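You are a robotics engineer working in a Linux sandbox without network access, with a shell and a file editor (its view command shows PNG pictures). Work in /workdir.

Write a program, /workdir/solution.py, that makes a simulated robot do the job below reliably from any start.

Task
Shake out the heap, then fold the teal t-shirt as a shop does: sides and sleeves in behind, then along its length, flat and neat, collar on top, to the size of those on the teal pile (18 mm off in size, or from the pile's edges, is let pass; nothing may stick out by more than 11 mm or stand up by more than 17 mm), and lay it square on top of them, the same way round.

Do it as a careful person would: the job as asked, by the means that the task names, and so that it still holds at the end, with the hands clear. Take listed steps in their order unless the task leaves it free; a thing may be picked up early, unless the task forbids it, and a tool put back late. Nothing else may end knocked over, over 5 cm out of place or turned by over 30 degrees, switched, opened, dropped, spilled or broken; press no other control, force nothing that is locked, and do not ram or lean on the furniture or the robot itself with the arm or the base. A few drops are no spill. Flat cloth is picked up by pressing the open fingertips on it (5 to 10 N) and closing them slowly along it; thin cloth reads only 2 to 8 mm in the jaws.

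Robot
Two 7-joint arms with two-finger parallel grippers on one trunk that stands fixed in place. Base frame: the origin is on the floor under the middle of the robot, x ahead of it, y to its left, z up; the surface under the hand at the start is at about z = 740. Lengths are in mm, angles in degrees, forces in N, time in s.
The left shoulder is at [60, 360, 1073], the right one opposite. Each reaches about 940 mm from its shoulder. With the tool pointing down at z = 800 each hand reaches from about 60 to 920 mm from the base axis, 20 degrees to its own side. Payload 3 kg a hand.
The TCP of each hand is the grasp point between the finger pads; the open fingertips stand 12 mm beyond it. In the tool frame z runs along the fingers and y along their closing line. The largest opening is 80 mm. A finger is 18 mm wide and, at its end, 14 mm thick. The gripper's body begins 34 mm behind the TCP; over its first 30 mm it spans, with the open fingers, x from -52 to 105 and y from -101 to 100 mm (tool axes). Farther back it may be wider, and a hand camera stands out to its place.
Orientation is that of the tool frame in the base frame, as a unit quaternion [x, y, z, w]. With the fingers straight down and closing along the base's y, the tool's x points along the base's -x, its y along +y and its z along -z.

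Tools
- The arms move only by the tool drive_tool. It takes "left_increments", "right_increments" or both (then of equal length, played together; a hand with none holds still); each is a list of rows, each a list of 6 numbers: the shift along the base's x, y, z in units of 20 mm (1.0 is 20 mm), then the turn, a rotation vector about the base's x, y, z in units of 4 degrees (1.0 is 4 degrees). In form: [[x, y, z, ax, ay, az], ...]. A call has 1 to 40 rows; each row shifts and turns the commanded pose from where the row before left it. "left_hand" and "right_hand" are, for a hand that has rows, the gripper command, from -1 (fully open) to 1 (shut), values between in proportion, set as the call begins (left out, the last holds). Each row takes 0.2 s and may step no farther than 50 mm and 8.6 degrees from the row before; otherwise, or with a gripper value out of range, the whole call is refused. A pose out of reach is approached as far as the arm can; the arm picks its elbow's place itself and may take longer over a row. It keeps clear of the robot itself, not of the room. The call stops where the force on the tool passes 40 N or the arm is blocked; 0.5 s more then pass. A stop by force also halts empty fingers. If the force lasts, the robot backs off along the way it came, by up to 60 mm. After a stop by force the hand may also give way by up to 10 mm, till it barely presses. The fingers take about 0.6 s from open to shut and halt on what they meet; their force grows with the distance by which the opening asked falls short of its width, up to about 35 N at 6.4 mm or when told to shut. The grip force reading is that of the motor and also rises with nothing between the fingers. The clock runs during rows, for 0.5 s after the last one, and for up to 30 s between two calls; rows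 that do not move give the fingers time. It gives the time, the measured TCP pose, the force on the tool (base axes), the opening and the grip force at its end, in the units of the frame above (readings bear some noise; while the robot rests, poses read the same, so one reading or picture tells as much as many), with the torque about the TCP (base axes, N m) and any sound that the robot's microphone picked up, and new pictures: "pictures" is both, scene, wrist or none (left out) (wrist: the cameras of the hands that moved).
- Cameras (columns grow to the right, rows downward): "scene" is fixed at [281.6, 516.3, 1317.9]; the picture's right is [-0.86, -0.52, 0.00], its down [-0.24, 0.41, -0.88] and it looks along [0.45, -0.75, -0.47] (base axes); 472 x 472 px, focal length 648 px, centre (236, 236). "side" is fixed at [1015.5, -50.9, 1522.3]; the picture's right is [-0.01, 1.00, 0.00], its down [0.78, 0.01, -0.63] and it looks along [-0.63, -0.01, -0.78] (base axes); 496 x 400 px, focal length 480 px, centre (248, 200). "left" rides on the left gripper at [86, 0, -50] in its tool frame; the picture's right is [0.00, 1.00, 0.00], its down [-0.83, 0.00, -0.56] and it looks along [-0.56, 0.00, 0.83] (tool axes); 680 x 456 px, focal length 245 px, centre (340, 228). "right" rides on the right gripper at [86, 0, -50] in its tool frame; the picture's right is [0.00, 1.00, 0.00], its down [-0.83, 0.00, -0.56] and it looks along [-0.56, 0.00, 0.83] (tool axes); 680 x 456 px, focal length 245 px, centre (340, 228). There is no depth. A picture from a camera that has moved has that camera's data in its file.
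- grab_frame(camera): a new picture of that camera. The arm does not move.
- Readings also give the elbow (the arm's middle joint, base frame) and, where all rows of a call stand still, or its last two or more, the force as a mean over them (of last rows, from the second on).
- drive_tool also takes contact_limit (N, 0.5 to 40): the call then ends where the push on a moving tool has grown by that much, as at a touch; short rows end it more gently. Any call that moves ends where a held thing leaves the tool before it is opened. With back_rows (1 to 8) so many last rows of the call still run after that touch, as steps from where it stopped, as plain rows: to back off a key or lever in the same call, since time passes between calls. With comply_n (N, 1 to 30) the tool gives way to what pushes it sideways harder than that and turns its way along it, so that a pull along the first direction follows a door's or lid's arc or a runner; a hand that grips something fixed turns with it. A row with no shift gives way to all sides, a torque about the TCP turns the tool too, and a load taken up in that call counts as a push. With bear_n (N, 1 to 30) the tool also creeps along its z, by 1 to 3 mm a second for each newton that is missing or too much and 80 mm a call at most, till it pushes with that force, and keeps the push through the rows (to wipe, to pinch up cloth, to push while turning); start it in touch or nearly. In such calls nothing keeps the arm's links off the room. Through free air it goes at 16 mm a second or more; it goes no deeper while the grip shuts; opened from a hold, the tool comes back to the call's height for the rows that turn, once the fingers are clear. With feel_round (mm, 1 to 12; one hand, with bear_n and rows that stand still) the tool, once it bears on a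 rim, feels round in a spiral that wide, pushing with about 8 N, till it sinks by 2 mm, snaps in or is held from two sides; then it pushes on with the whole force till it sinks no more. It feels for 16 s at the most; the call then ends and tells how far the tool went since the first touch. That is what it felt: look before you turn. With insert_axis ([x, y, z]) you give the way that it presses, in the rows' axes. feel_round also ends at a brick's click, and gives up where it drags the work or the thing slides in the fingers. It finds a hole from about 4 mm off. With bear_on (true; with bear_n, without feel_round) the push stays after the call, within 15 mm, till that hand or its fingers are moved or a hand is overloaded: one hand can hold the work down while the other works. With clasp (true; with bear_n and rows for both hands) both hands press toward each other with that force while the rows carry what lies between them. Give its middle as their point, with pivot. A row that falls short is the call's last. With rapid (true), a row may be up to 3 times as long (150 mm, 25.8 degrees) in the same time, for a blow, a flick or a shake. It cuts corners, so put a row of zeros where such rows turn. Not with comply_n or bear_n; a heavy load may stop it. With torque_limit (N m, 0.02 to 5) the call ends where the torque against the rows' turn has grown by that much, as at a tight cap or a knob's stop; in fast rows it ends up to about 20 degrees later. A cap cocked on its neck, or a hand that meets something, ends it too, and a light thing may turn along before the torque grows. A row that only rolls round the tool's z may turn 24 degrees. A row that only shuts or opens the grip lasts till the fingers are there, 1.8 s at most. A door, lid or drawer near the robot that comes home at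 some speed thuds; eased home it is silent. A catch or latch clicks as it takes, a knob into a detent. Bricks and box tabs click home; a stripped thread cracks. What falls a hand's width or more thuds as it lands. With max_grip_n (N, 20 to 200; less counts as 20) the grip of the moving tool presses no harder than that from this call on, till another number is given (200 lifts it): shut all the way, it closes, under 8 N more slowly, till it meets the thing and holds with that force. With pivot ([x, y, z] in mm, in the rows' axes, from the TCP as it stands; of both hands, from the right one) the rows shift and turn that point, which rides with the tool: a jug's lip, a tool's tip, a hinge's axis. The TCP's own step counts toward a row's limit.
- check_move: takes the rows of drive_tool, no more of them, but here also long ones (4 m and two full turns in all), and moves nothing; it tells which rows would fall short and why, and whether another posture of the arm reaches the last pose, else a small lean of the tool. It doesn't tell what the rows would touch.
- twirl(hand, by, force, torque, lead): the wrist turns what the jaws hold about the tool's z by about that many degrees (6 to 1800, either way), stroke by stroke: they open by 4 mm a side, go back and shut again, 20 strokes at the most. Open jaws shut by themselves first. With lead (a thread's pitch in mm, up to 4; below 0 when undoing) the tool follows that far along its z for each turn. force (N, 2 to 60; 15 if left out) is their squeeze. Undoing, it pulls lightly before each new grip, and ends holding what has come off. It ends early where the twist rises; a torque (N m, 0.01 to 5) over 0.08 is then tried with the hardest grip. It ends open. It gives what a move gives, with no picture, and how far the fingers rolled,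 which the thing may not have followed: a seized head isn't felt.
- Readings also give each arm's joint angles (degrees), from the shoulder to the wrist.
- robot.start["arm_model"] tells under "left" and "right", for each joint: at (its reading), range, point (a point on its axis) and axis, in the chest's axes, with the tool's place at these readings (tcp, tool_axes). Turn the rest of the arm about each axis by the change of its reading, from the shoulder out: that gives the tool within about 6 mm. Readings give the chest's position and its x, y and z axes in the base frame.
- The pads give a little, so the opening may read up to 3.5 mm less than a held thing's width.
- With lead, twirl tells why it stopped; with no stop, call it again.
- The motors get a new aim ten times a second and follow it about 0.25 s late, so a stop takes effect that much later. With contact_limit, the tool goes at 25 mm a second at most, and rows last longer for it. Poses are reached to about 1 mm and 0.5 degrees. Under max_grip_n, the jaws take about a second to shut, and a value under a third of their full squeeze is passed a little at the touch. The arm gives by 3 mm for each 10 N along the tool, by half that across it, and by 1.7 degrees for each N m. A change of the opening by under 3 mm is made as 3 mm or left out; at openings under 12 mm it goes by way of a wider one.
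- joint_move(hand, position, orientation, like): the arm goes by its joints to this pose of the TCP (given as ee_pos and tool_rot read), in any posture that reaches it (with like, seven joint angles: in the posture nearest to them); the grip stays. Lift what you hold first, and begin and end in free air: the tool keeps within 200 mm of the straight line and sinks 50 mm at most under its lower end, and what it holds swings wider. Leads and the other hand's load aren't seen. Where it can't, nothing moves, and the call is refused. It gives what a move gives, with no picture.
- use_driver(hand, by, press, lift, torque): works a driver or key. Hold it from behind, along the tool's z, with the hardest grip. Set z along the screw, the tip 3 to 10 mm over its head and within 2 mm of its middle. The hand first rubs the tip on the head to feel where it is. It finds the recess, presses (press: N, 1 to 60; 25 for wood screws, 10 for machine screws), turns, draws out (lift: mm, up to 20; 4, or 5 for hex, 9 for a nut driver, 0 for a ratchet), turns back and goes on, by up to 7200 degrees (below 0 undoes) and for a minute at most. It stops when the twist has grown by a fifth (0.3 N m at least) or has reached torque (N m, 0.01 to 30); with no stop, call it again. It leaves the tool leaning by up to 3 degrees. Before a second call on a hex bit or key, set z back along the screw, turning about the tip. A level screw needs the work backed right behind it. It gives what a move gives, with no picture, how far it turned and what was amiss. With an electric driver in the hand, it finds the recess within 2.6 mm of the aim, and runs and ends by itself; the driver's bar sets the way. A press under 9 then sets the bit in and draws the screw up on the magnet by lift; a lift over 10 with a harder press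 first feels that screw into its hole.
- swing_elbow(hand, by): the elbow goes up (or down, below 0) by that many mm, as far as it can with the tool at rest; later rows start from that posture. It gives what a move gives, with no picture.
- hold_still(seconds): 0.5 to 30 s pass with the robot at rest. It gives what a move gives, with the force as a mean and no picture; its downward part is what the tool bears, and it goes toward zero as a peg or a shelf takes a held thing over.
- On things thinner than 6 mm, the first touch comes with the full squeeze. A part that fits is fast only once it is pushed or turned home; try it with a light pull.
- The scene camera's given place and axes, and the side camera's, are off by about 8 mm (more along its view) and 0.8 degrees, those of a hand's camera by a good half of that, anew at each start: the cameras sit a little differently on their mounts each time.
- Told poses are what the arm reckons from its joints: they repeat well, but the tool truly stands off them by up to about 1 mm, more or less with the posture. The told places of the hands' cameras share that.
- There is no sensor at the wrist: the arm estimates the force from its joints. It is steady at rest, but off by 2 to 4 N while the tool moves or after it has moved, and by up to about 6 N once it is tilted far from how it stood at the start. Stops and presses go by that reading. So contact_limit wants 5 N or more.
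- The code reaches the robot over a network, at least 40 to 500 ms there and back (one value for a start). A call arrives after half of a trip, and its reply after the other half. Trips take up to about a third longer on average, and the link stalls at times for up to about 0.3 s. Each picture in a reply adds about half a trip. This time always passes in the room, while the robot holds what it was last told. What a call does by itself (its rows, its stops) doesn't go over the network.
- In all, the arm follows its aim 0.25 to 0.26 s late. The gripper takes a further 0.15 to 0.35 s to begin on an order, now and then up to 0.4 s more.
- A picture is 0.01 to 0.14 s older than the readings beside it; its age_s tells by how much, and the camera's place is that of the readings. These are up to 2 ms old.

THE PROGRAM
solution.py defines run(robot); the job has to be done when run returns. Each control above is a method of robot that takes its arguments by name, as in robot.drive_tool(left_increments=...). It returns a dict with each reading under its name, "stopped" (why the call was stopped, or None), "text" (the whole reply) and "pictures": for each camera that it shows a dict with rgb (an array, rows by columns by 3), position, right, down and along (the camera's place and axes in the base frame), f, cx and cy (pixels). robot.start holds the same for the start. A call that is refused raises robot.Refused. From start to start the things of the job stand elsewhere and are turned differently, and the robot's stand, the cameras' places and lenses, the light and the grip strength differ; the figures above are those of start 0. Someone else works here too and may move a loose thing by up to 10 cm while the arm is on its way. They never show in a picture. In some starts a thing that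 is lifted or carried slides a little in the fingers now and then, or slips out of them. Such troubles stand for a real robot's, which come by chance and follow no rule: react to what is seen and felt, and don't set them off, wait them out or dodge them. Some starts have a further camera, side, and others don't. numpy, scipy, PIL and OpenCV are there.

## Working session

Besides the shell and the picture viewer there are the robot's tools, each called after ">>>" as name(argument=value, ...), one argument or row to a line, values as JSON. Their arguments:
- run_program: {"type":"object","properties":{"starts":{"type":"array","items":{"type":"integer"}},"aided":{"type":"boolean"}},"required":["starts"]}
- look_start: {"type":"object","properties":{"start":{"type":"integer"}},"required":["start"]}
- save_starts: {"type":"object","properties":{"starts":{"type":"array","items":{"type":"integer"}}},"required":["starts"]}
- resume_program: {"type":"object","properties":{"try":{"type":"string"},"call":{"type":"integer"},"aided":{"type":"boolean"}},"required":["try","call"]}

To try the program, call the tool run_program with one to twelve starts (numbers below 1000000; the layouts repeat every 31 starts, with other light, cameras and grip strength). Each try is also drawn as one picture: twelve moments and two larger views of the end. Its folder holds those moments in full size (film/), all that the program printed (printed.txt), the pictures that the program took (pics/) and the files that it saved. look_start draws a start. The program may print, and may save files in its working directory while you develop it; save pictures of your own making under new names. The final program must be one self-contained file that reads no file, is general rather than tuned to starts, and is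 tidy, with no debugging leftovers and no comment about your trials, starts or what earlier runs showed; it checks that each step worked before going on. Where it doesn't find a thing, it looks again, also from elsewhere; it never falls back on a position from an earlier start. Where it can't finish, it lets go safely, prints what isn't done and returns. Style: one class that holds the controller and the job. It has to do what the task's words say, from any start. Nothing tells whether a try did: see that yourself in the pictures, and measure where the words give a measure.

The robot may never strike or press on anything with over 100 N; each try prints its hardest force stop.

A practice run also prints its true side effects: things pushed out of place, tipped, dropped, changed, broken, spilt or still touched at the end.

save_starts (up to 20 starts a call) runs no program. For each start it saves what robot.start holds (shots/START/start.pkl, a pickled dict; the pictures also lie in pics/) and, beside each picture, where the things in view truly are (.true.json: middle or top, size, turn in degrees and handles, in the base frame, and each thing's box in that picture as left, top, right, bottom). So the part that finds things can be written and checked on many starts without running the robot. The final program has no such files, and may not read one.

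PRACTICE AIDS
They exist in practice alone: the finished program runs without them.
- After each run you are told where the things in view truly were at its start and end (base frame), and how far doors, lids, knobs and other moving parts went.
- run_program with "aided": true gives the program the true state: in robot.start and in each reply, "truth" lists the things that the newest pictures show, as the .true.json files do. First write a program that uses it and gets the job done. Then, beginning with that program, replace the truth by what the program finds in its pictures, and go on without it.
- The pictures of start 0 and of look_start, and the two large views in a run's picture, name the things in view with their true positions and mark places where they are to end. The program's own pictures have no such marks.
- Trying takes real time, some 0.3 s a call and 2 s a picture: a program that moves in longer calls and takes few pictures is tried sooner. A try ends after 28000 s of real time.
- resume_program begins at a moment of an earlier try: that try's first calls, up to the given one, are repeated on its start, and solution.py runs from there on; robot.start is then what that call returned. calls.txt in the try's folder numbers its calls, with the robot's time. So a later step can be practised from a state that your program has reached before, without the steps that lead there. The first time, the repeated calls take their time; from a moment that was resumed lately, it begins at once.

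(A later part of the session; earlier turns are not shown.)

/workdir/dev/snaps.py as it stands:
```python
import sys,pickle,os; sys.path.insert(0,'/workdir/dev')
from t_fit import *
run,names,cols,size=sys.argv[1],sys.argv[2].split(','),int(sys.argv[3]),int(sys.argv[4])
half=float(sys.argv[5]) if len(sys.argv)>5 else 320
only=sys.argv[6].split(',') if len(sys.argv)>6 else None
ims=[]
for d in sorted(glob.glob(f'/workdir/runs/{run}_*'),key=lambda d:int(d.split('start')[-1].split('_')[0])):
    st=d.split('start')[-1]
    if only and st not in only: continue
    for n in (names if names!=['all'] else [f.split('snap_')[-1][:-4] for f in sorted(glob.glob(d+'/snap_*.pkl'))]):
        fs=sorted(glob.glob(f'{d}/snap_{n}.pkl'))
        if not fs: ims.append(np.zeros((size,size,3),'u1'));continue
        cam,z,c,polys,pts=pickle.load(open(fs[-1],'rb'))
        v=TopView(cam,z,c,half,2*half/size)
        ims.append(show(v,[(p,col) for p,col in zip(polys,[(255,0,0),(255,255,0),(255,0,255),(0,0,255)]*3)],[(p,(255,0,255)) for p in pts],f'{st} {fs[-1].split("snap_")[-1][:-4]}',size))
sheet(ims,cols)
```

>>> run_program(
  starts=[255,286,224,277,308,215,254,261,262,292,293,285],
  aided=true,
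)

```text
start 255: the program ran to its end; ended at 778 s after 345 calls; force stops 1, the hardest at 40 N; side effects: none; picture: runs/051_start255/film.png
truly, at the start (base frame, mm): teal t-shirt middle [707.0, -8.0, 770.0], its own corners (two of the hem, then the upper outer ends) [[645.0, 42.0, 742.0], [685.0, -30.0, 745.0], [661.0, -82.0, 741.0], [693.0, 96.0, 741.0]], the middle of its top edge [787.0, -71.0, 749.0], 18% lying open; folded teal t-shirt middle [526.0, -219.0, 771.0], turned -138.0 degrees; folded teal t-shirt middle [533.0, -225.0, 750.0], turned -140.0 degrees
truly, at the end (base frame, mm): teal t-shirt middle [485.0, -236.0, 792.0], its own corners (two of the hem, then the upper outer ends) [[574.0, -332.0, 786.0], [478.0, -370.0, 790.0], [518.0, -281.0, 798.0], [496.0, -264.0, 786.0]], the middle of its top edge [574.0, -304.0, 800.0], 29% lying open; folded teal t-shirt middle [493.0, -242.0, 771.0], turned -139.0 degrees; folded teal t-shirt middle [497.0, -251.0, 750.0], turned -143.0 degrees
Setback: the cloth lies out of reach.
Setback: the hands did not hold a sleeve and the hem.
Setback: the shirt does not lie square on the pile.
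Setback: the shirt did not fall open.
Setback: the hands did not hold a sleeve and the hem.
Setback: the shirt does not lie square on the pile.
Setback: a pinch came up empty.
Setback: the shirt is not in sight on the table.
Setback: a pinch came up empty.
Setback: the shirt is not in sight on the table.
Setback: a pinch came up empty.
Setback: the shirt is not in sight on the table.
Setback: a pinch came up empty.
Setback: the shirt is not in sight on the table.
Not done: the shirt does not lie folded on the pile.

start 286: the program ran to its end; ended at 207 s after 90 calls; force stops 0; side effects: none; picture: runs/051_start286/film.png
truly, at the start (base frame, mm): teal t-shirt middle [707.0, -8.0, 770.0], its own corners (two of the hem, then the upper outer ends) [[645.0, 42.0, 742.0], [685.0, -30.0, 745.0], [661.0, -82.0, 741.0], [693.0, 96.0, 741.0]], the middle of its top edge [787.0, -71.0, 749.0], 18% lying open; folded teal t-shirt middle [526.0, -219.0, 771.0], turned -138.0 degrees; folded teal t-shirt middle [533.0, -225.0, 750.0], turned -140.0 degrees
truly, at the end (base frame, mm): teal t-shirt middle [490.0, -233.0, 794.0], its own corners (two of the hem, then the upper outer ends) [[580.0, -312.0, 783.0], [511.0, -343.0, 789.0], [505.0, -279.0, 805.0], [502.0, -264.0, 790.0]], the middle of its top edge [573.0, -321.0, 793.0], 27% lying open; folded teal t-shirt middle [493.0, -243.0, 771.0], turned -141.0 degrees; folded teal t-shirt middle [498.0, -253.0, 750.0], turned -144.0 degrees

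start 224: the program ran to its end; ended at 240 s after 90 calls; force stops 0; side effects: none; picture: runs/051_start224/film.png
truly, at the start (base frame, mm): teal t-shirt middle [707.0, -8.0, 770.0], its own corners (two of the hem, then the upper outer ends) [[645.0, 42.0, 742.0], [685.0, -30.0, 745.0], [661.0, -82.0, 741.0], [693.0, 96.0, 741.0]], the middle of its top edge [787.0, -71.0, 749.0], 18% lying open; folded teal t-shirt middle [526.0, -219.0, 771.0], turned -138.0 degrees; folded teal t-shirt middle [533.0, -225.0, 750.0], turned -140.0 degrees
truly, at the end (base frame, mm): teal t-shirt middle [487.0, -240.0, 792.0], its own corners (two of the hem, then the upper outer ends) [[613.0, -316.0, 781.0], [511.0, -363.0, 792.0], [513.0, -299.0, 791.0], [502.0, -262.0, 791.0]], the middle of its top edge [561.0, -332.0, 791.0], 29% lying open; folded teal t-shirt middle [493.0, -242.0, 771.0], turned -141.0 degrees; folded teal t-shirt middle [497.0, -252.0, 750.0], turned -144.0 degrees

start 277: the program ran to its end; ended at 211 s after 90 calls; force stops 0; side effects: none; picture: runs/051_start277/film.png
truly, at the start (base frame, mm): teal t-shirt middle [687.0, 64.0, 770.0], its own corners (two of the hem, then the upper outer ends) [[649.0, 135.0, 742.0], [658.0, 52.0, 745.0], [616.0, 14.0, 741.0], [714.0, 165.0, 741.0]], the middle of its top edge [736.0, -25.0, 749.0], 18% lying open; folded teal t-shirt middle [557.0, -167.0, 771.0], turned -140.0 degrees; folded teal t-shirt middle [562.0, -175.0, 750.0], turned -143.0 degrees
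truly, at the end (base frame, mm): teal t-shirt middle [518.0, -181.0, 793.0], its own corners (two of the hem, then the upper outer ends) [[629.0, -276.0, 795.0], [531.0, -279.0, 788.0], [539.0, -216.0, 790.0], [516.0, -208.0, 790.0]], the middle of its top edge [599.0, -274.0, 793.0], 28% lying open; folded teal t-shirt middle [524.0, -189.0, 771.0], turned -143.0 degrees; folded teal t-shirt middle [527.0, -199.0, 750.0], turned -146.0 degrees

start 308: the program ran to its end; ended at 221 s after 95 calls; force stops 0; side effects: none; picture: runs/051_start308/film.png
truly, at the start (base frame, mm): teal t-shirt middle [687.0, 64.0, 770.0], its own corners (two of the hem, then the upper outer ends) [[649.0, 135.0, 742.0], [658.0, 52.0, 745.0], [616.0, 14.0, 741.0], [714.0, 165.0, 741.0]], the middle of its top edge [736.0, -25.0, 749.0], 18% lying open; folded teal t-shirt middle [557.0, -167.0, 771.0], turned -140.0 degrees; folded teal t-shirt middle [562.0, -175.0, 750.0], turned -143.0 degrees
truly, at the end (base frame, mm): teal t-shirt middle [521.0, -185.0, 793.0], its own corners (two of the hem, then the upper outer ends) [[616.0, -281.0, 782.0], [536.0, -307.0, 791.0], [552.0, -233.0, 799.0], [527.0, -232.0, 787.0]], the middle of its top edge [587.0, -271.0, 796.0], 28% lying open; folded teal t-shirt middle [528.0, -191.0, 771.0], turned -143.0 degrees; folded teal t-shirt middle [529.0, -199.0, 750.0], turned -147.0 degrees

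start 215: the program ran to its end; ended at 217 s after 96 calls; force stops 1, the hardest at 40 N; side effects: none; picture: runs/051_start215/film.png
truly, at the start (base frame, mm): teal t-shirt middle [687.0, 64.0, 770.0], its own corners (two of the hem, then the upper outer ends) [[649.0, 135.0, 742.0], [658.0, 52.0, 745.0], [616.0, 14.0, 741.0], [714.0, 165.0, 741.0]], the middle of its top edge [736.0, -25.0, 749.0], 18% lying open; folded teal t-shirt middle [557.0, -167.0, 771.0], turned -140.0 degrees; folded teal t-shirt middle [562.0, -175.0, 750.0], turned -143.0 degrees
truly, at the end (base frame, mm): teal t-shirt middle [519.0, -182.0, 793.0], its own corners (two of the hem, then the upper outer ends) [[626.0, -282.0, 786.0], [530.0, -285.0, 785.0], [573.0, -195.0, 801.0], [528.0, -229.0, 790.0]], the middle of its top edge [577.0, -284.0, 785.0], 27% lying open; folded teal t-shirt middle [527.0, -192.0, 771.0], turned -143.0 degrees; folded teal t-shirt middle [528.0, -200.0, 750.0], turned -146.0 degrees

start 254: the program ran to its end; ended at 214 s after 99 calls; force stops 2, the hardest at 40 N; side effects: none; picture: runs/051_start254/film.png
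truly, at the start (base frame, mm): teal t-shirt middle [644.0, -69.0, 770.0], its own corners (two of the hem, then the upper outer ends) [[572.0, -35.0, 742.0], [628.0, -95.0, 745.0], [617.0, -151.0, 741.0], [606.0, 29.0, 741.0]], the middle of its top edge [737.0, -112.0, 749.0], 18% lying open; folded teal t-shirt middle [586.0, -384.0, 771.0], turned -98.0 degrees; folded teal t-shirt middle [596.0, -388.0, 750.0], turned -101.0 degrees
truly, at the end (base frame, mm): teal t-shirt middle [570.0, -381.0, 794.0], its own corners (two of the hem, then the upper outer ends) [[694.0, -381.0, 787.0], [672.0, -411.0, 794.0], [615.0, -355.0, 796.0], [605.0, -395.0, 787.0]], the middle of its top edge [690.0, -408.0, 789.0], 28% lying open; folded teal t-shirt middle [580.0, -386.0, 771.0], turned -96.0 degrees; folded teal t-shirt middle [588.0, -389.0, 750.0], turned -99.0 degrees

start 261: the program ran to its end; ended at 270 s after 106 calls; force stops 2, the hardest at 40 N; side effects: none; picture: runs/051_start261/film.png
truly, at the start (base frame, mm): teal t-shirt middle [684.0, -28.0, 770.0], its own corners (two of the hem, then the upper outer ends) [[621.0, 22.0, 742.0], [662.0, -50.0, 745.0], [638.0, -102.0, 741.0], [669.0, 75.0, 741.0]], the middle of its top edge [764.0, -91.0, 749.0], 18% lying open; folded teal t-shirt middle [773.0, -313.0, 771.0], turned -98.0 degrees; folded teal t-shirt middle [782.0, -318.0, 750.0], turned -100.0 degrees
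truly, at the end (base frame, mm): teal t-shirt middle [764.0, -317.0, 793.0], its own corners (two of the hem, then the upper outer ends) [[899.0, -285.0, 789.0], [879.0, -385.0, 796.0], [807.0, -276.0, 796.0], [812.0, -302.0, 787.0]], the middle of its top edge [880.0, -333.0, 794.0], 27% lying open; folded teal t-shirt middle [767.0, -316.0, 771.0], turned -95.0 degrees; folded teal t-shirt middle [770.0, -317.0, 750.0], turned -97.0 degrees

start 262: the program ran to its end; ended at 520 s after 229 calls; force stops 2, the hardest at 40 N; side effects: none; picture: runs/051_start262/film.png
truly, at the start (base frame, mm): teal t-shirt middle [678.0, -37.0, 770.0], its own corners (two of the hem, then the upper outer ends) [[605.0, -5.0, 742.0], [663.0, -64.0, 745.0], [653.0, -120.0, 741.0], [638.0, 60.0, 741.0]], the middle of its top edge [772.0, -77.0, 749.0], 18% lying open; folded teal t-shirt middle [720.0, -341.0, 771.0], turned -89.0 degrees; folded teal t-shirt middle [728.0, -337.0, 750.0], turned -92.0 degrees
truly, at the end (base frame, mm): teal t-shirt middle [702.0, -341.0, 793.0], its own corners (two of the hem, then the upper outer ends) [[829.0, -324.0, 788.0], [830.0, -409.0, 795.0], [748.0, -328.0, 797.0], [735.0, -366.0, 786.0]], the middle of its top edge [814.0, -344.0, 798.0], 27% lying open; folded teal t-shirt middle [714.0, -339.0, 771.0], turned -89.0 degrees; folded teal t-shirt middle [723.0, -336.0, 750.0], turned -92.0 degrees
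Setback: the shirt did not fall open.
Setback: the hands did not hold a sleeve and the hem.
Setback: the shirt does not lie flat.
Setback: the hands did not hold a sleeve and the hem.
Setback: the hands did not hold a sleeve and the hem.

start 292: the program ran to its end; ended at 230 s after 102 calls; force stops 3, the hardest at 40 N; side effects: none; picture: runs/051_start292/film.png
truly, at the start (base frame, mm): teal t-shirt middle [684.0, -28.0, 770.0], its own corners (two of the hem, then the upper outer ends) [[621.0, 22.0, 742.0], [662.0, -50.0, 745.0], [638.0, -102.0, 741.0], [669.0, 75.0, 741.0]], the middle of its top edge [764.0, -91.0, 749.0], 18% lying open; folded teal t-shirt middle [773.0, -313.0, 771.0], turned -98.0 degrees; folded teal t-shirt middle [782.0, -318.0, 750.0], turned -100.0 degrees
truly, at the end (base frame, mm): teal t-shirt middle [763.0, -318.0, 794.0], its own corners (two of the hem, then the upper outer ends) [[888.0, -329.0, 789.0], [869.0, -327.0, 797.0], [803.0, -292.0, 795.0], [776.0, -330.0, 796.0]], the middle of its top edge [884.0, -343.0, 799.0], 26% lying open; folded teal t-shirt middle [767.0, -314.0, 771.0], turned -95.0 degrees; folded teal t-shirt middle [771.0, -313.0, 750.0], turned -97.0 degrees

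start 293: the program ran to its end; ended at 231 s after 102 calls; force stops 3, the hardest at 40 N; side effects: none; picture: runs/051_start293/film.png
truly, at the start (base frame, mm): teal t-shirt middle [678.0, -37.0, 770.0], its own corners (two of the hem, then the upper outer ends) [[605.0, -5.0, 742.0], [663.0, -64.0, 745.0], [653.0, -120.0, 741.0], [638.0, 60.0, 741.0]], the middle of its top edge [772.0, -77.0, 749.0], 18% lying open; folded teal t-shirt middle [720.0, -341.0, 771.0], turned -89.0 degrees; folded teal t-shirt middle [728.0, -337.0, 750.0], turned -92.0 degrees
truly, at the end (base frame, mm): teal t-shirt middle [706.0, -340.0, 793.0], its own corners (two of the hem, then the upper outer ends) [[842.0, -306.0, 786.0], [821.0, -371.0, 797.0], [754.0, -302.0, 795.0], [737.0, -336.0, 791.0]], the middle of its top edge [822.0, -347.0, 794.0], 27% lying open; folded teal t-shirt middle [712.0, -338.0, 771.0], turned -88.0 degrees; folded teal t-shirt middle [721.0, -334.0, 750.0], turned -91.0 degrees

start 285: the program ran to its end; ended at 240 s after 96 calls; force stops 0; side effects: none; picture: runs/051_start285/film.png
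truly, at the start (base frame, mm): teal t-shirt middle [644.0, -69.0, 770.0], its own corners (two of the hem, then the upper outer ends) [[572.0, -34.0, 742.0], [628.0, -95.0, 745.0], [617.0, -151.0, 741.0], [606.0, 29.0, 741.0]], the middle of its top edge [737.0, -111.0, 749.0], 18% lying open; folded teal t-shirt middle [587.0, -383.0, 771.0], turned -98.0 degrees; folded teal t-shirt middle [596.0, -388.0, 750.0], turned -101.0 degrees
truly, at the end (base frame, mm): teal t-shirt middle [570.0, -393.0, 793.0], its own corners (two of the hem, then the upper outer ends) [[696.0, -393.0, 787.0], [691.0, -446.0, 786.0], [618.0, -363.0, 804.0], [593.0, -408.0, 789.0]], the middle of its top edge [685.0, -412.0, 796.0], 27% lying open; folded teal t-shirt middle [581.0, -388.0, 771.0], turned -97.0 degrees; folded teal t-shirt middle [589.0, -392.0, 750.0], turned -100.0 degrees
```

```bash
cd /workdir; grep -h 'PRINT\|^fit\|STACK\|TRUE\|widths\|^PILE\|POSE' runs/051_start255/log.txt | cut -c1-220; for s in 286 224 277 308 215 254 261 262 292 293 285; do echo == $s; grep -h 'STACK\|TRUE\|widths' runs/051_start$s/log.txt | cut -c1-200; done; python3 dev/snaps.py 051 '*stack' 5 380 200
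```

```text
PILE True (array([ 525.4, -220.5,  -50.1]), [226, 201]) drawn [0, 0] [([526, -219], -138.0), ([533, -225], -140.0)]
PILE True (array([ 491.5, -242. ,  -54. ]), [224, 200]) drawn [0, 0] [([494, -242], -142.0), ([497, -251], -145.0)]
fit diag 1.0 [935, 144, -181] True
PRINT Setback: the cloth lies out of reach.
PILE True (array([ 492.1, -241.8,  -53.9]), [224, 199]) drawn [-34, -22] [([494, -242], -142.0), ([497, -251], -145.0)]
fit diag 1.0 [899, 152, -174] False
PRINT Setback: the hands did not hold a sleeve and the hem.
PILE True (array([ 491.8, -241.7,  -53.8]), [223, 199]) drawn [-34, -22] [([494, -242], -142.0), ([497, -251], -145.0)]
fit diag 1.0 [912, 134, -178] True
fit flat 0.7 [833, 268, 237] True
fit one 1.0 [847, 260, 225] True
PILE True (array([ 492.1, -241.7,  -54. ]), [223, 200]) drawn [-34, -22] [([494, -242], -142.0), ([497, -251], -145.0)]
fit two 0.94 [839, 257, 225] True
   joints ([-1, 41, 20, 113, -26, 30, -7], [327, 335, 1259]) ([-26, -16, 20, 143, 7, 52, -140], [64, -330, 1398]) 0 0 POSE [622, 154, 752, -45, 0, 0]
   joints ([-22, 42, 37, 124, -18, 12, -24], [320, 413, 1263]) ([20, 74, 22, 49, -25, 60, -96], [355, -221, 1087]) 225 78 POSE [735, 41, 752, 135, 0, 0]
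   widths -103/104 -103/106 -102/112 -103/114 -104/116 -106/118 -105/121 -105/124 -103/114 length 239 max 229
STACK [-121, -106] [119, 124] print [[-46, 20]]
   TRUE corners [-113, -102] [95, -104] [88, 129] [-108, 107] hem [108, 7] [98, -43] neck [104, 33] top 34.0 pile [([494, -241], -141.0), ([498, -250], -144.0)]
PRINT Setback: the shirt does not lie square on the pile.
PILE True (array([ 491.2, -242.1,  -53.2]), [223, 201]) drawn [-34, -22] [([493, -243], -140.0), ([497, -251], -143.0)]
PRINT Setback: the shirt did not fall open.
PILE True (array([ 490.8, -242.7,  -51.8]), [224, 199]) drawn [-34, -22] [([493, -243], -140.0), ([497, -251], -143.0)]
fit diag 0.61 [672, 178, -167] False
PRINT Setback: the hands did not hold a sleeve and the hem.
PILE True (array([ 490.7, -242.8,  -52. ]), [223, 199]) drawn [-34, -22] [([493, -243], -140.0), ([497, -251], -143.0)]
fit diag 1.0 [899, 106, -185] False
fit flat 0.5 [840, 253, 236] False
fit flat 0.56 [850, 254, 235] True
fit one 1.0 [840, 260, 225] True
PILE True (array([ 490.9, -243.1,  -52.3]), [224, 200]) drawn [-34, -22] [([493, -243], -140.0), ([497, -251], -143.0)]
fit two 0.9 [833, 258, 226] True
   joints ([-1, 41, 20, 114, -27, 29, -6], [325, 335, 1262]) ([-26, -15, 20, 142, 7, 52, -140], [64, -331, 1398]) 200 78 POSE [614, 153, 752, -44, 0, 0]
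   joints ([-23, 42, 37, 125, -18, 11, -24], [318, 415, 1265]) ([19, 72, 22, 54, -25, 58, -95], [356, -225, 1099]) 225 78 POSE [726, 44, 752, 136, 0, 0]
   widths -98/101 -101/102 -102/106 -105/109 -107/113 -108/118 -111/118 -107/115 -94/96 length 247 max 229
STACK [-122, -111] [126, 118] print [[-48, 25]]
   TRUE corners [-118, -95] [86, -106] [78, 123] [-108, 100] hem [121, 11] [93, -89] neck [99, 28] top 31.0 pile [([493, -242], -139.0), ([497, -251], -143.0)]
PRINT Setback: the shirt does not lie square on the pile.
PRINT Setback: a pinch came up empty.
PILE True (array([ 491.6, -235.3,  -53.1]), [237, 228]) drawn [-34, -22] [([493, -242], -139.0), ([497, -251], -143.0)]
PRINT Setback: the shirt is not in sight on the table.
PRINT Setback: a pinch came up empty.
PILE True (array([ 491.3, -236. ,  -53.3]), [238, 228]) drawn [-34, -22] [([493, -242], -139.0), ([497, -251], -143.0)]
PRINT Setback: the shirt is not in sight on the table.
PRINT Setback: a pinch came up empty.
PILE True (array([ 495.5, -232. ,  -53.6]), [245, 226]) drawn [-34, -22] [([493, -242], -139.0), ([497, -251], -143.0)]
PRINT Setback: the shirt is not in sight on the table.
PRINT Setback: a pinch came up empty.
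PILE True (array([ 491. , -236. ,  -53.4]), [238, 229]) drawn [-34, -22] [([493, -242], -139.0), ([497, -251], -143.0)]
PRINT Setback: the shirt is not in sight on the table.
PRINT Not done: the shirt does not lie folded on the pile.
== 286
   widths -102/94 -99/101 -100/104 -101/106 -101/109 -101/113 -103/114 -103/117 -87/113 length 242 max 220
STACK [-124, -103] [119, 117] print [[-49, 18]]
   TRUE corners [-114, -98] [82, -96] [87, 118] [-107, 97] hem [105, 30] [89, -44] neck [109, 19] top 34.0 pile [([493, -243], -141.0), ([498, -253], -144.0)]
== 224
   widths -101/102 -108/105 -110/103 -111/105 -112/107 -116/113 -117/112 -117/114 -94/112 length 243 max 232
STACK [-121, -118] [123, 115] print [[-48, 6]]
   TRUE corners [-114, -98] [75, -118] [121, 98] [-107, 102] hem [131, 56] [109, -55] neck [114, 4] top 33.0 pile [([493, -242], -141.0), ([497, -252], -144.0)]
== 277
   widths -92/96 -103/100 -106/103 -107/106 -111/109 -113/112 -114/115 -110/117 -100/116 length 253 max 230
STACK [-124, -114] [129, 117] print [[-42, 8]]
   TRUE corners [-109, -91] [84, -107] [92, 117] [-111, 94] hem [130, 40] [78, -43] neck [112, 16] top 33.0 pile [([524, -189], -143.0), ([527, -199], -146.0)]
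== 308
   widths -97/97 -104/100 -107/102 -109/104 -110/108 -111/111 -111/114 -110/116 -95/104 length 245 max 227
STACK [-121, -111] [125, 116] print [[-49, 2]]
   TRUE corners [-111, -93] [86, -111] [123, 80] [-102, 97] hem [124, 25] [101, -56] neck [100, 6] top 30.0 pile [([528, -191], -143.0), ([529, -199], -147.0)]
== 215
   widths -88/77 -96/93 -100/95 -104/96 -106/98 -110/101 -112/104 -112/104 -111/104 length 255 max 216
STACK [-129, -112] [126, 105] print [[-47, -4]]
   TRUE corners [-119, -86] [90, -112] [128, 83] [-103, 95] hem [132, 32] [80, -49] neck [106, -10] top 30.0 pile [([527, -192], -143.0), ([528, -200], -146.0)]
== 254
   widths -97/104 -97/109 -98/109 -99/110 -100/110 -102/112 -102/113 -101/111 -98/103 length 244 max 215
STACK [-126, -102] [119, 113] print [[-49, -1]]
   TRUE corners [-119, -97] [87, -102] [119, 70] [-104, 109] hem [112, 22] [95, -11] neck [112, -5] top 34.0 pile [([532, -383], -98.0), ([543, -387], -100.0)]
== 261
   widths -100/92 -100/97 -98/97 -98/98 -100/101 -100/104 -102/106 -103/107 -103/105 length 243 max 211
STACK [-125, -104] [119, 107] print [[-48, -1]]
   TRUE corners [-113, -98] [94, -106] [114, 89] [-120, 86] hem [118, 47] [111, -53] neck [105, -3] top 29.0 pile [([594, -313], -97.0), ([608, -317], -100.0)]
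== 262
   widths -96/98 -95/94 -99/98 -100/100 -99/102 -101/105 -102/105 -101/106 -99/90 length 242 max 207
STACK [-126, -102] [116, 106] print [[-48, -2]]
   TRUE corners [-118, 94] [-118, -94] [91, -97] [79, 109] hem [112, 17] [115, -67] neck [97, -3] top 33.0 pile [([608, -338], -89.0), ([617, -335], -92.0)]
== 292
   widths -100/93 -101/96 -100/96 -100/94 -101/95 -102/97 -103/96 -104/97 -100/92 length 248 max 200
STACK [-129, -104] [119, 97] print [[-55, -5]]
   TRUE corners [-123, -95] [89, -100] [119, 64] [-112, 94] hem [107, 2] [88, 2] neck [106, -12] top 32.0 pile [([601, -313], -98.0), ([619, -317], -100.0)]
== 293
   widths -97/93 -101/93 -100/95 -100/97 -100/101 -101/102 -102/102 -101/103 -99/95 length 248 max 205
STACK [-123, -102] [125, 103] print [[-47, -9]]
   TRUE corners [-111, -99] [93, -102] [124, 75] [-112, 95] hem [127, 34] [107, -30] neck [107, -7] top 32.0 pile [([610, -341], -89.0), ([620, -337], -92.0)]
== 285
   widths -108/92 -107/93 -107/95 -108/97 -110/98 -110/101 -111/103 -112/104 -107/99 length 245 max 215
STACK [-125, -112] [121, 104] print [[-49, -6]]
   TRUE corners [-116, -100] [87, -114] [84, 101] [-116, 92] hem [115, 15] [119, -38] neck [107, -6] top 31.0 pile [([529, -384], -98.0), ([539, -388], -101.0)]
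```

View /tmp/m.png

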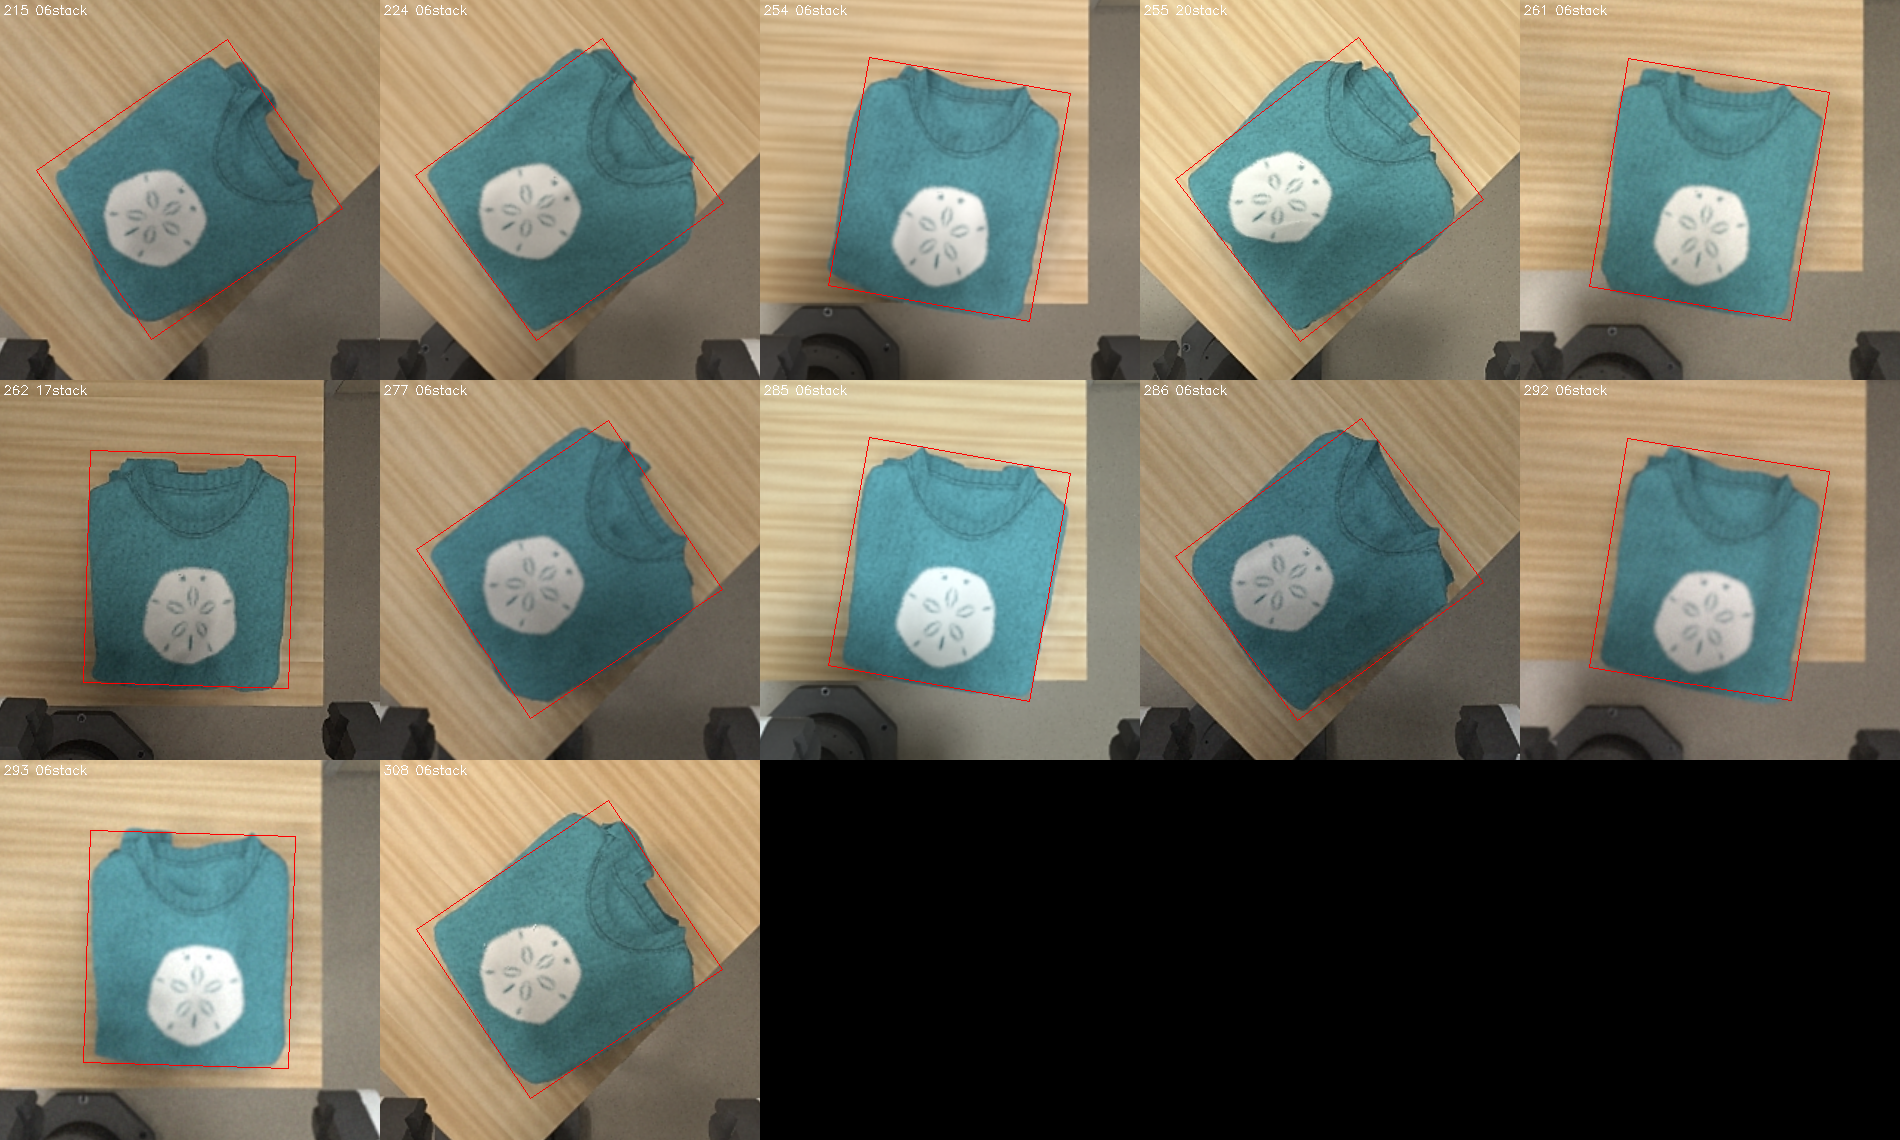

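```bash
cd /workdir; grep -n 'take_from_pile' runs/051_start255/log.txt | cut -c1-200 | head -40; grep -n -B14 'cloth lies out of reach' runs/051_start255/log.txt | cut -c1-200; grep -n '^pile' runs/051_start255/log.txt | head -3
```

```text
30-      T [799, 201, 742] [602, 26, 742] [654, 49, 751] [898, 373, 793] n [832, 168, 742] 0.4 821.0 
31-#19 pinch/pinch r6 t=45.1 (1.9/26) r:[616, 35, 780] F[0, -1, 0] w44.0
32-#20 pinch/pinch r2 t=46.2 (1.1/14) r:[616, 36, 756] F[0, 0, 1] w44.0
33-#21 pinch/pinch r1 t=47.9 (1.7/20) r:[617, 36, 754] F[-2, 0, 7] w2.5
34-#22 lay_diagonal/shake_out r9 t=50.3 (2.4/28) l:[908, 250, 1178] F[-1, -1, 0] w4.0 r:[562, -94, 1177] F[3, 2, -1] w2.5
35-#23 shake/lay_diagonal r4 t=52.3 (2.0/23) l:[908, 250, 1179] F[-2, -3, -2] w4.0 r:[561, -93, 1180] F[1, 1, -3] w2.5
36-#24 lay_diagonal/shake_out r21 t=57.3 (5.0/38) l:[791, 347, 761] F[-2, -2, 1] w4.0 r:[456, 13, 761] F[1, -1, -2] w2.5
37-#25 let_go/lay_diagonal r1 t=59.0 (1.7/15) l:[792, 346, 761] F[1, -2, -1] w70.1
38-#26 let_go/lay_diagonal r2 t=60.0 (1.0/9) l:[791, 347, 850] F[-1, -1, -2] w70.1
39-#27 look/look r6 t=62.0 (2.0/16) l:[676, 96, 1172] F[0, -1, 0] w80.0
40-      C [776, 364, 749] [444, 26, 752] [802, -118, 742] [932, 98, 745] [473, 385]
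41-      T [743, 69, 742] [454, 15, 751] [815, -110, 749] [796, 327, 744] n [913, 154, 743] 0.66 778.0 
42-fit diag 1.0 [935, 144, -181] True
43-STATE 02diag 27
44:PRINT Setback: the cloth lies out of reach.
9:pile [ 525.39663048 -220.51192219  -50.06771881] [226.12430804 200.88718229] edge [206, -210, -46] work [920, 294, -128] strip [889, 302, -136] lane [600, -83, 60] end [37, 36, 44] depth 165
18:pile [ 491.5296251  -242.0420208   -53.99342078] [223.66628743 199.77981609] edge [206, -210, -46] work [877, 253, -128] strip [846, 260, -136] lane [568, -94, 56] end [37, 36, 44] depth 165
54:pile [ 492.08469658 -241.82991827  -53.94389807] [223.70573049 199.09268336] edge [206, -210, -46] work [896, 271, -128] strip [865, 279, -136] lane [582, -88, 58] end [37, 36, 44] depth 165
```

```bash
cd /workdir; grep -n 'fold_onto_pile\|take_middle' runs/051_start286/log.txt | cut -c1-200; grep -n 'fold_onto_pile\|take_middle' runs/051_start293/log.txt | cut -c1-200; python3 dev/snaps.py 051 all 7 270 330 255
```

```text
89:#58 swing/take_middle joint_move 
94:#62 reaches/take_middle check_move every row is in reach
95:#63 take_middle/fold_onto_pile r4 t=143.5 (1.7/22) l:[617, 149, 790] F[0, 2, 0] w6.9
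96:#64 take_middle/fold_onto_pile r7 t=145.7 (2.2/20) r:[736, 32, 861] F[0, 0, -2] w75.9
103:#68 take_middle/fold_onto_pile r1 t=152.1 (1.0/15) r:[735, 34, 776] F[0, 0, 0] w6.9
104:#69 reaches/fold_onto_pile check_move every row is in reach
105:#70 fold_onto_pile/attempt r33 t=159.5 (7.4/86) l:[611, -307, 1054] F[-1, 2, 1] w6.6 r:[516, -380, 1052] F[1, 0, 1] w6.6
106:#71 reaches/fold_onto_pile check_move every row is in reach
107:#72 fold_onto_pile/attempt r14 t=165.1 (5.6/76) l:[504, -122, 810] F[-1, 2, 2] w6.6 r:[371, -222, 808] F[0, 0, 2] w6.6
108:#73 let_go/fold_onto_pile r1 t=166.5 (1.4/18) l:[505, -122, 811] F[0, 0, 5] w42.9 r:[370, -222, 808] F[0, 0, 2] w43.8
109:#74 let_go/fold_onto_pile r2 t=167.8 (1.3/12) l:[504, -121, 889] F[-1, 3, 1] w43.5 r:[371, -222, 888] F[-1, -1, 0] w43.8
110:#75 withdraw/fold_onto_pile r3 t=169.0 (1.2/3) l:[560, -80, 930] F[-2, 1, 2] w43.5
111:#76 withdraw/fold_onto_pile r3 t=170.3 (1.3/1) r:[314, -264, 928] F[1, -1, 0] w43.8
92:#60 swing/take_middle joint_move 
97:#64 reaches/take_middle check_move every row is in reach
98:#65 take_middle/fold_onto_pile r7 t=136.7 (2.8/26) l:[481, 124, 791] F[1, 2, 1] w6.1
99:#66 take_middle/fold_onto_pile r7 t=138.9 (2.2/17) r:[646, 124, 862] F[0, 0, -1] w76.2
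106:#70 take_middle/fold_onto_pile r1 t=145.5 (0.8/8) r:[639, 123, 774] F[1, 0, -1] w6.7
107:#71 reaches/fold_onto_pile check_move every row is in reach
108:#72 fold_onto_pile/attempt r32 t=152.6 (7.1/70) l:[733, -287, 1055] F[1, 2, 1] w5.8 r:[729, -407, 1052] F[2, 2, 1] w6.7
109:#73 reaches/fold_onto_pile check_move every row is in reach
110:#74 fold_onto_pile/attempt r15 t=157.0 (4.4/49) l:[522, -259, 810] F[0, 0, 0] w5.8 r:[516, -422, 807] F[1, 1, 2] w6.4
111:#75 let_go/fold_onto_pile r1 t=158.6 (1.6/17) l:[522, -259, 810] F[0, 0, 0] w43.8 r:[516, -422, 805] F[0, 0, 0] w43.5
112:#76 let_go/fold_onto_pile r2 t=160.3 (1.7/8) l:[522, -259, 889] F[1, 2, 1] w43.8 r:[516, -422, 886] F[1, 0, 0] w43.5
113:#77 withdraw/fold_onto_pile r3 t=161.5 (1.2/1) l:[524, -189, 930] F[0, 0, 0] w43.8
114:#78 withdraw/fold_onto_pile r3 t=162.6 (1.1/1) r:[514, -492, 926] F[0, 0, -1] w43.5
```

View /tmp/m.png

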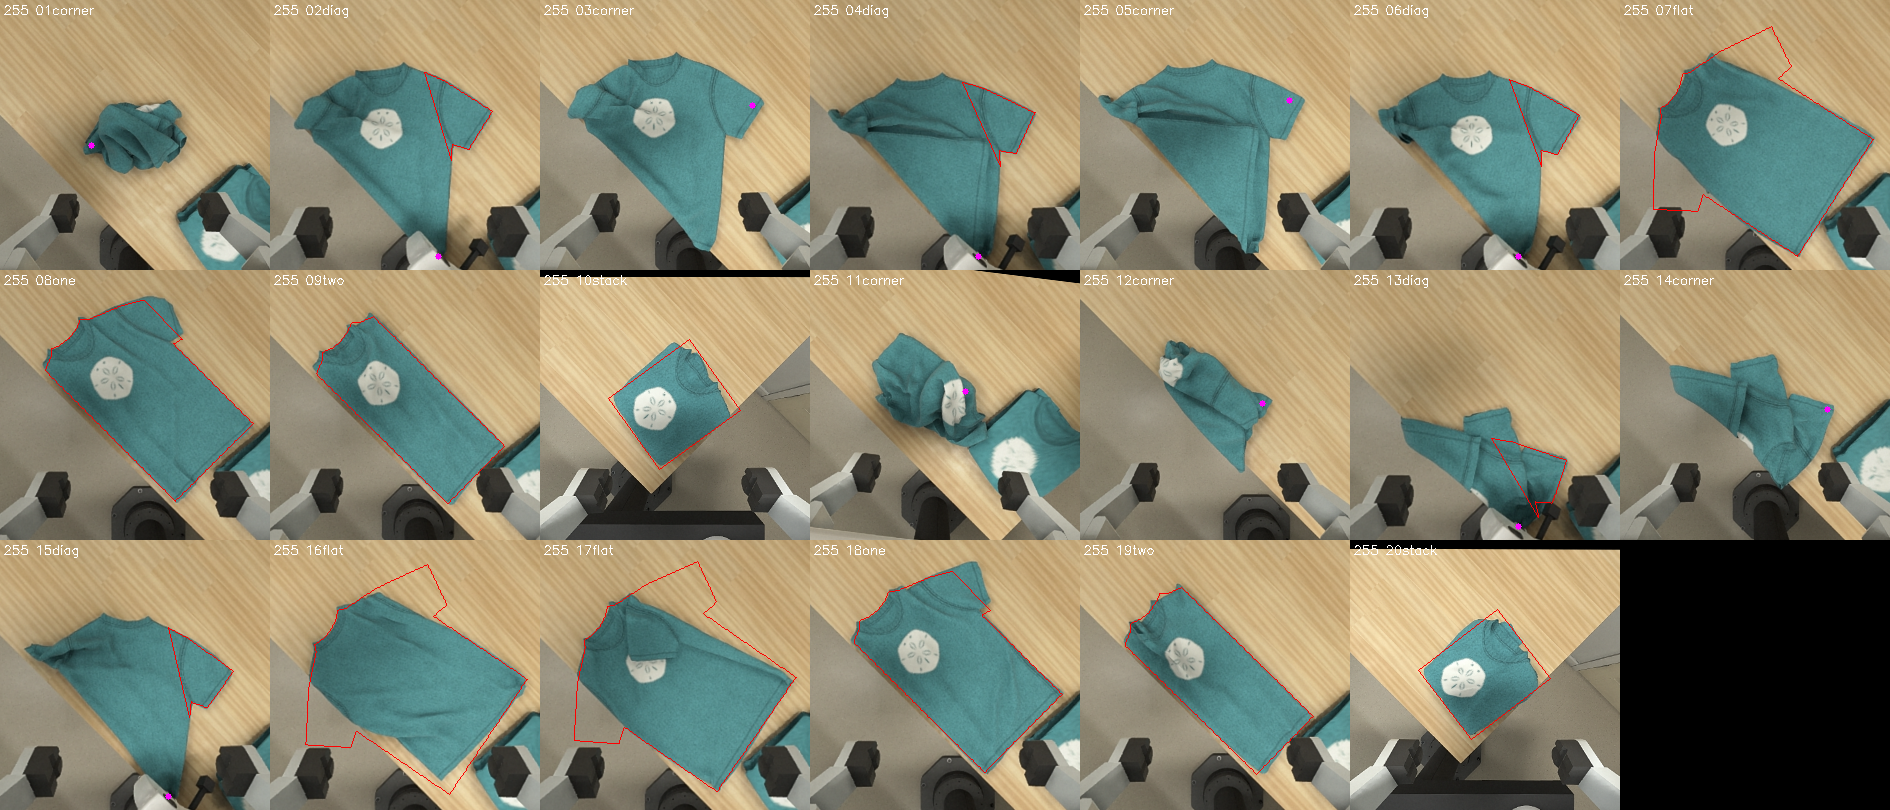

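```bash
cd /workdir; grep -n -B7 'came up empty' runs/051_start255/log.txt | cut -c1-220 | head -60; grep -n -A14 'does not lie square' runs/051_start255/log.txt | cut -c1-200 | head -24
```

```text
452-#280 let_go/put_down r1 t=650.9 (1.4/1) l:[500, 400, 1020] F[-1, -1, 1] w70.1 r:[416, -242, 1082] F[1, 0, -3] w69.8
453-#281 let_go/put_down r3 t=652.1 (1.2/1) l:[500, 399, 1119] F[-1, 0, -2] w70.1 r:[416, -243, 1182] F[3, 2, -1] w69.8
454-#282 swing/withdraw joint_move 
455-#283 swing/withdraw joint_move 
456-#284 pinch/pinch r7 t=658.4 (2.2/1) r:[489, -307, 840] F[2, -1, 0] w79.7
457-#285 pinch/pinch r2 t=659.4 (1.0/2) r:[489, -307, 816] F[0, 1, -1] w79.7
458-#286 pinch/pinch r1 t=665.1 (5.7/26) r:[490, -307, 800] F[0, -2, 7] w0.9
459:PRINT Setback: a pinch came up empty.
--
480-#295 let_go/put_down r1 t=686.2 (1.5/2) l:[419, -65, 1211] F[0, 0, 1] w70.1 r:[500, -400, 1020] F[1, -2, 0] w70.1
481-#296 let_go/put_down r3 t=687.4 (1.2/1) l:[419, -65, 1311] F[0, -1, -2] w70.1 r:[500, -400, 1119] F[1, 0, -1] w70.1
482-#297 swing/withdraw joint_move 
483-#298 swing/withdraw joint_move 
484-#299 pinch/pinch r7 t=693.4 (2.3/1) r:[489, -300, 840] F[0, -1, -1] w80.0
485-#300 pinch/pinch r2 t=694.4 (1.0/3) r:[489, -299, 815] F[0, -1, -1] w80.0
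486-#301 pinch/pinch r1 t=696.1 (1.7/8) r:[489, -300, 813] F[1, -1, 0] w0.0
487:PRINT Setback: a pinch came up empty.
--
508-#310 let_go/put_down r1 t=712.6 (1.5/1) l:[419, -65, 1212] F[-1, -1, -2] w70.1 r:[500, -401, 1020] F[0, 1, 0] w69.8
509-#311 let_go/put_down r3 t=713.9 (1.3/1) l:[420, -65, 1311] F[0, 0, 0] w70.1 r:[500, -401, 1119] F[1, -1, -1] w69.8
510-#312 swing/withdraw joint_move 
511-#313 swing/withdraw joint_move 
512-#314 pinch/pinch r7 t=719.8 (2.2/1) r:[489, -300, 839] F[2, 0, 0] w79.7
513-#315 pinch/pinch r2 t=720.8 (1.0/2) r:[489, -301, 815] F[1, 0, -2] w79.7
514-#316 pinch/pinch r1 t=723.9 (3.1/16) r:[490, -301, 800] F[0, -3, 8] w0.0
515:PRINT Setback: a pinch came up empty.
--
542-#327 let_go/put_down r1 t=748.8 (1.4/1) l:[423, -62, 1211] F[0, 0, -1] w70.1 r:[499, -400, 1020] F[0, -1, 0] w70.1
543-#328 let_go/put_down r3 t=750.1 (1.3/1) l:[424, -62, 1312] F[-1, 0, -1] w70.1 r:[500, -400, 1120] F[1, 2, -1] w70.1
544-#329 swing/withdraw joint_move 
545-#330 swing/withdraw joint_move 
546-#331 pinch/pinch r7 t=755.3 (2.3/1) r:[493, -296, 839] F[0, -2, 2] w80.0
547-#332 pinch/pinch r2 t=756.3 (1.0/2) r:[493, -295, 815] F[1, 0, 1] w80.0
548-#333 pinch/pinch r1 t=758.1 (1.8/9) r:[493, -296, 813] F[0, 0, 1] w0.0
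549:PRINT Setback: a pinch came up empty.
223:PRINT Setback: the shirt does not lie square on the pile.
224-#137 let_go/put_down r1 t=316.9 (1.3/1) l:[500, 400, 1020] F[-2, 0, -1] w70.1 r:[417, -242, 1082] F[2, -1, 0] w69.8
225-#138 let_go/put_down r3 t=318.1 (1.2/1) l:[501, 400, 1120] F[-1, 0, 0] w70.1 r:[417, -242, 1182] F[3, 2, -1] w69.8
226-#139 swing/withdraw joint_move 
227-#140 swing/withdraw joint_move 
228-#141 pinch/pinch r7 t=323.4 (2.2/1) r:[490, -306, 840] F[0, -1, 0] w79.7
229-#142 pinch/pinch r2 t=324.5 (1.1/2) r:[489, -306, 815] F[2, -1, -2] w79.7
230-#143 pinch/pinch r1 t=330.1 (5.6/31) r:[490, -306, 803] F[3, 0, 7] w8.1
231-#144 let_go/put_down r1 t=330.9 (0.8/4) l:[500, 400, 1020] F[0, -1, 0] w70.1
232-#145 let_go/put_down r3 t=332.2 (1.3/7) l:[499, 400, 1120] F[0, -2, -1] w70.1
233-#146 swing/withdraw joint_move 
234-#147 lay_out/put_down r27 t=339.6 (6.1/41) r:[550, -119, 771] F[0, -1, 3] w4.3
235-#148 let_go/lay_out r1 t=341.2 (1.6/11) r:[550, -120, 769] F[0, 0, 1] w70.1
236-#149 let_go/lay_out r3 t=342.4 (1.2/5) r:[550, -120, 889] F[1, 0, -3] w70.1
237-#150 swing/withdraw joint_move 
--
451:PRINT Setback: the shirt does not lie square on the pile.
452-#280 let_go/put_down r1 t=650.9 (1.4/1) l:[500, 400, 1020] F[-1, -1, 1] w70.1 r:[416, -242, 1082] F[1, 0, -3] w69.8
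453-#281 let_go/put_down r3 t=652.1 (1.2/1) l:[500, 399, 1119] F[-1, 0, -2] w70.1 r:[416, -243, 1182] F[3, 2, -1] w69.8
454-#282 swing/withdraw joint_move 
455-#283 swing/withdraw joint_move 
456-#284 pinch/pinch r7 t=658.4 (2.2/1) r:[489, -307, 840] F[2, -1, 0] w79.7
457-#285 pinch/pinch r2 t=659.4 (1.0/2) r:[489, -307, 816] F[0, 1, -1] w79.7
458-#286 pinch/pinch r1 t=665.1 (5.7/26) r:[490, -307, 800] F[0, -2, 7] w0.9
```

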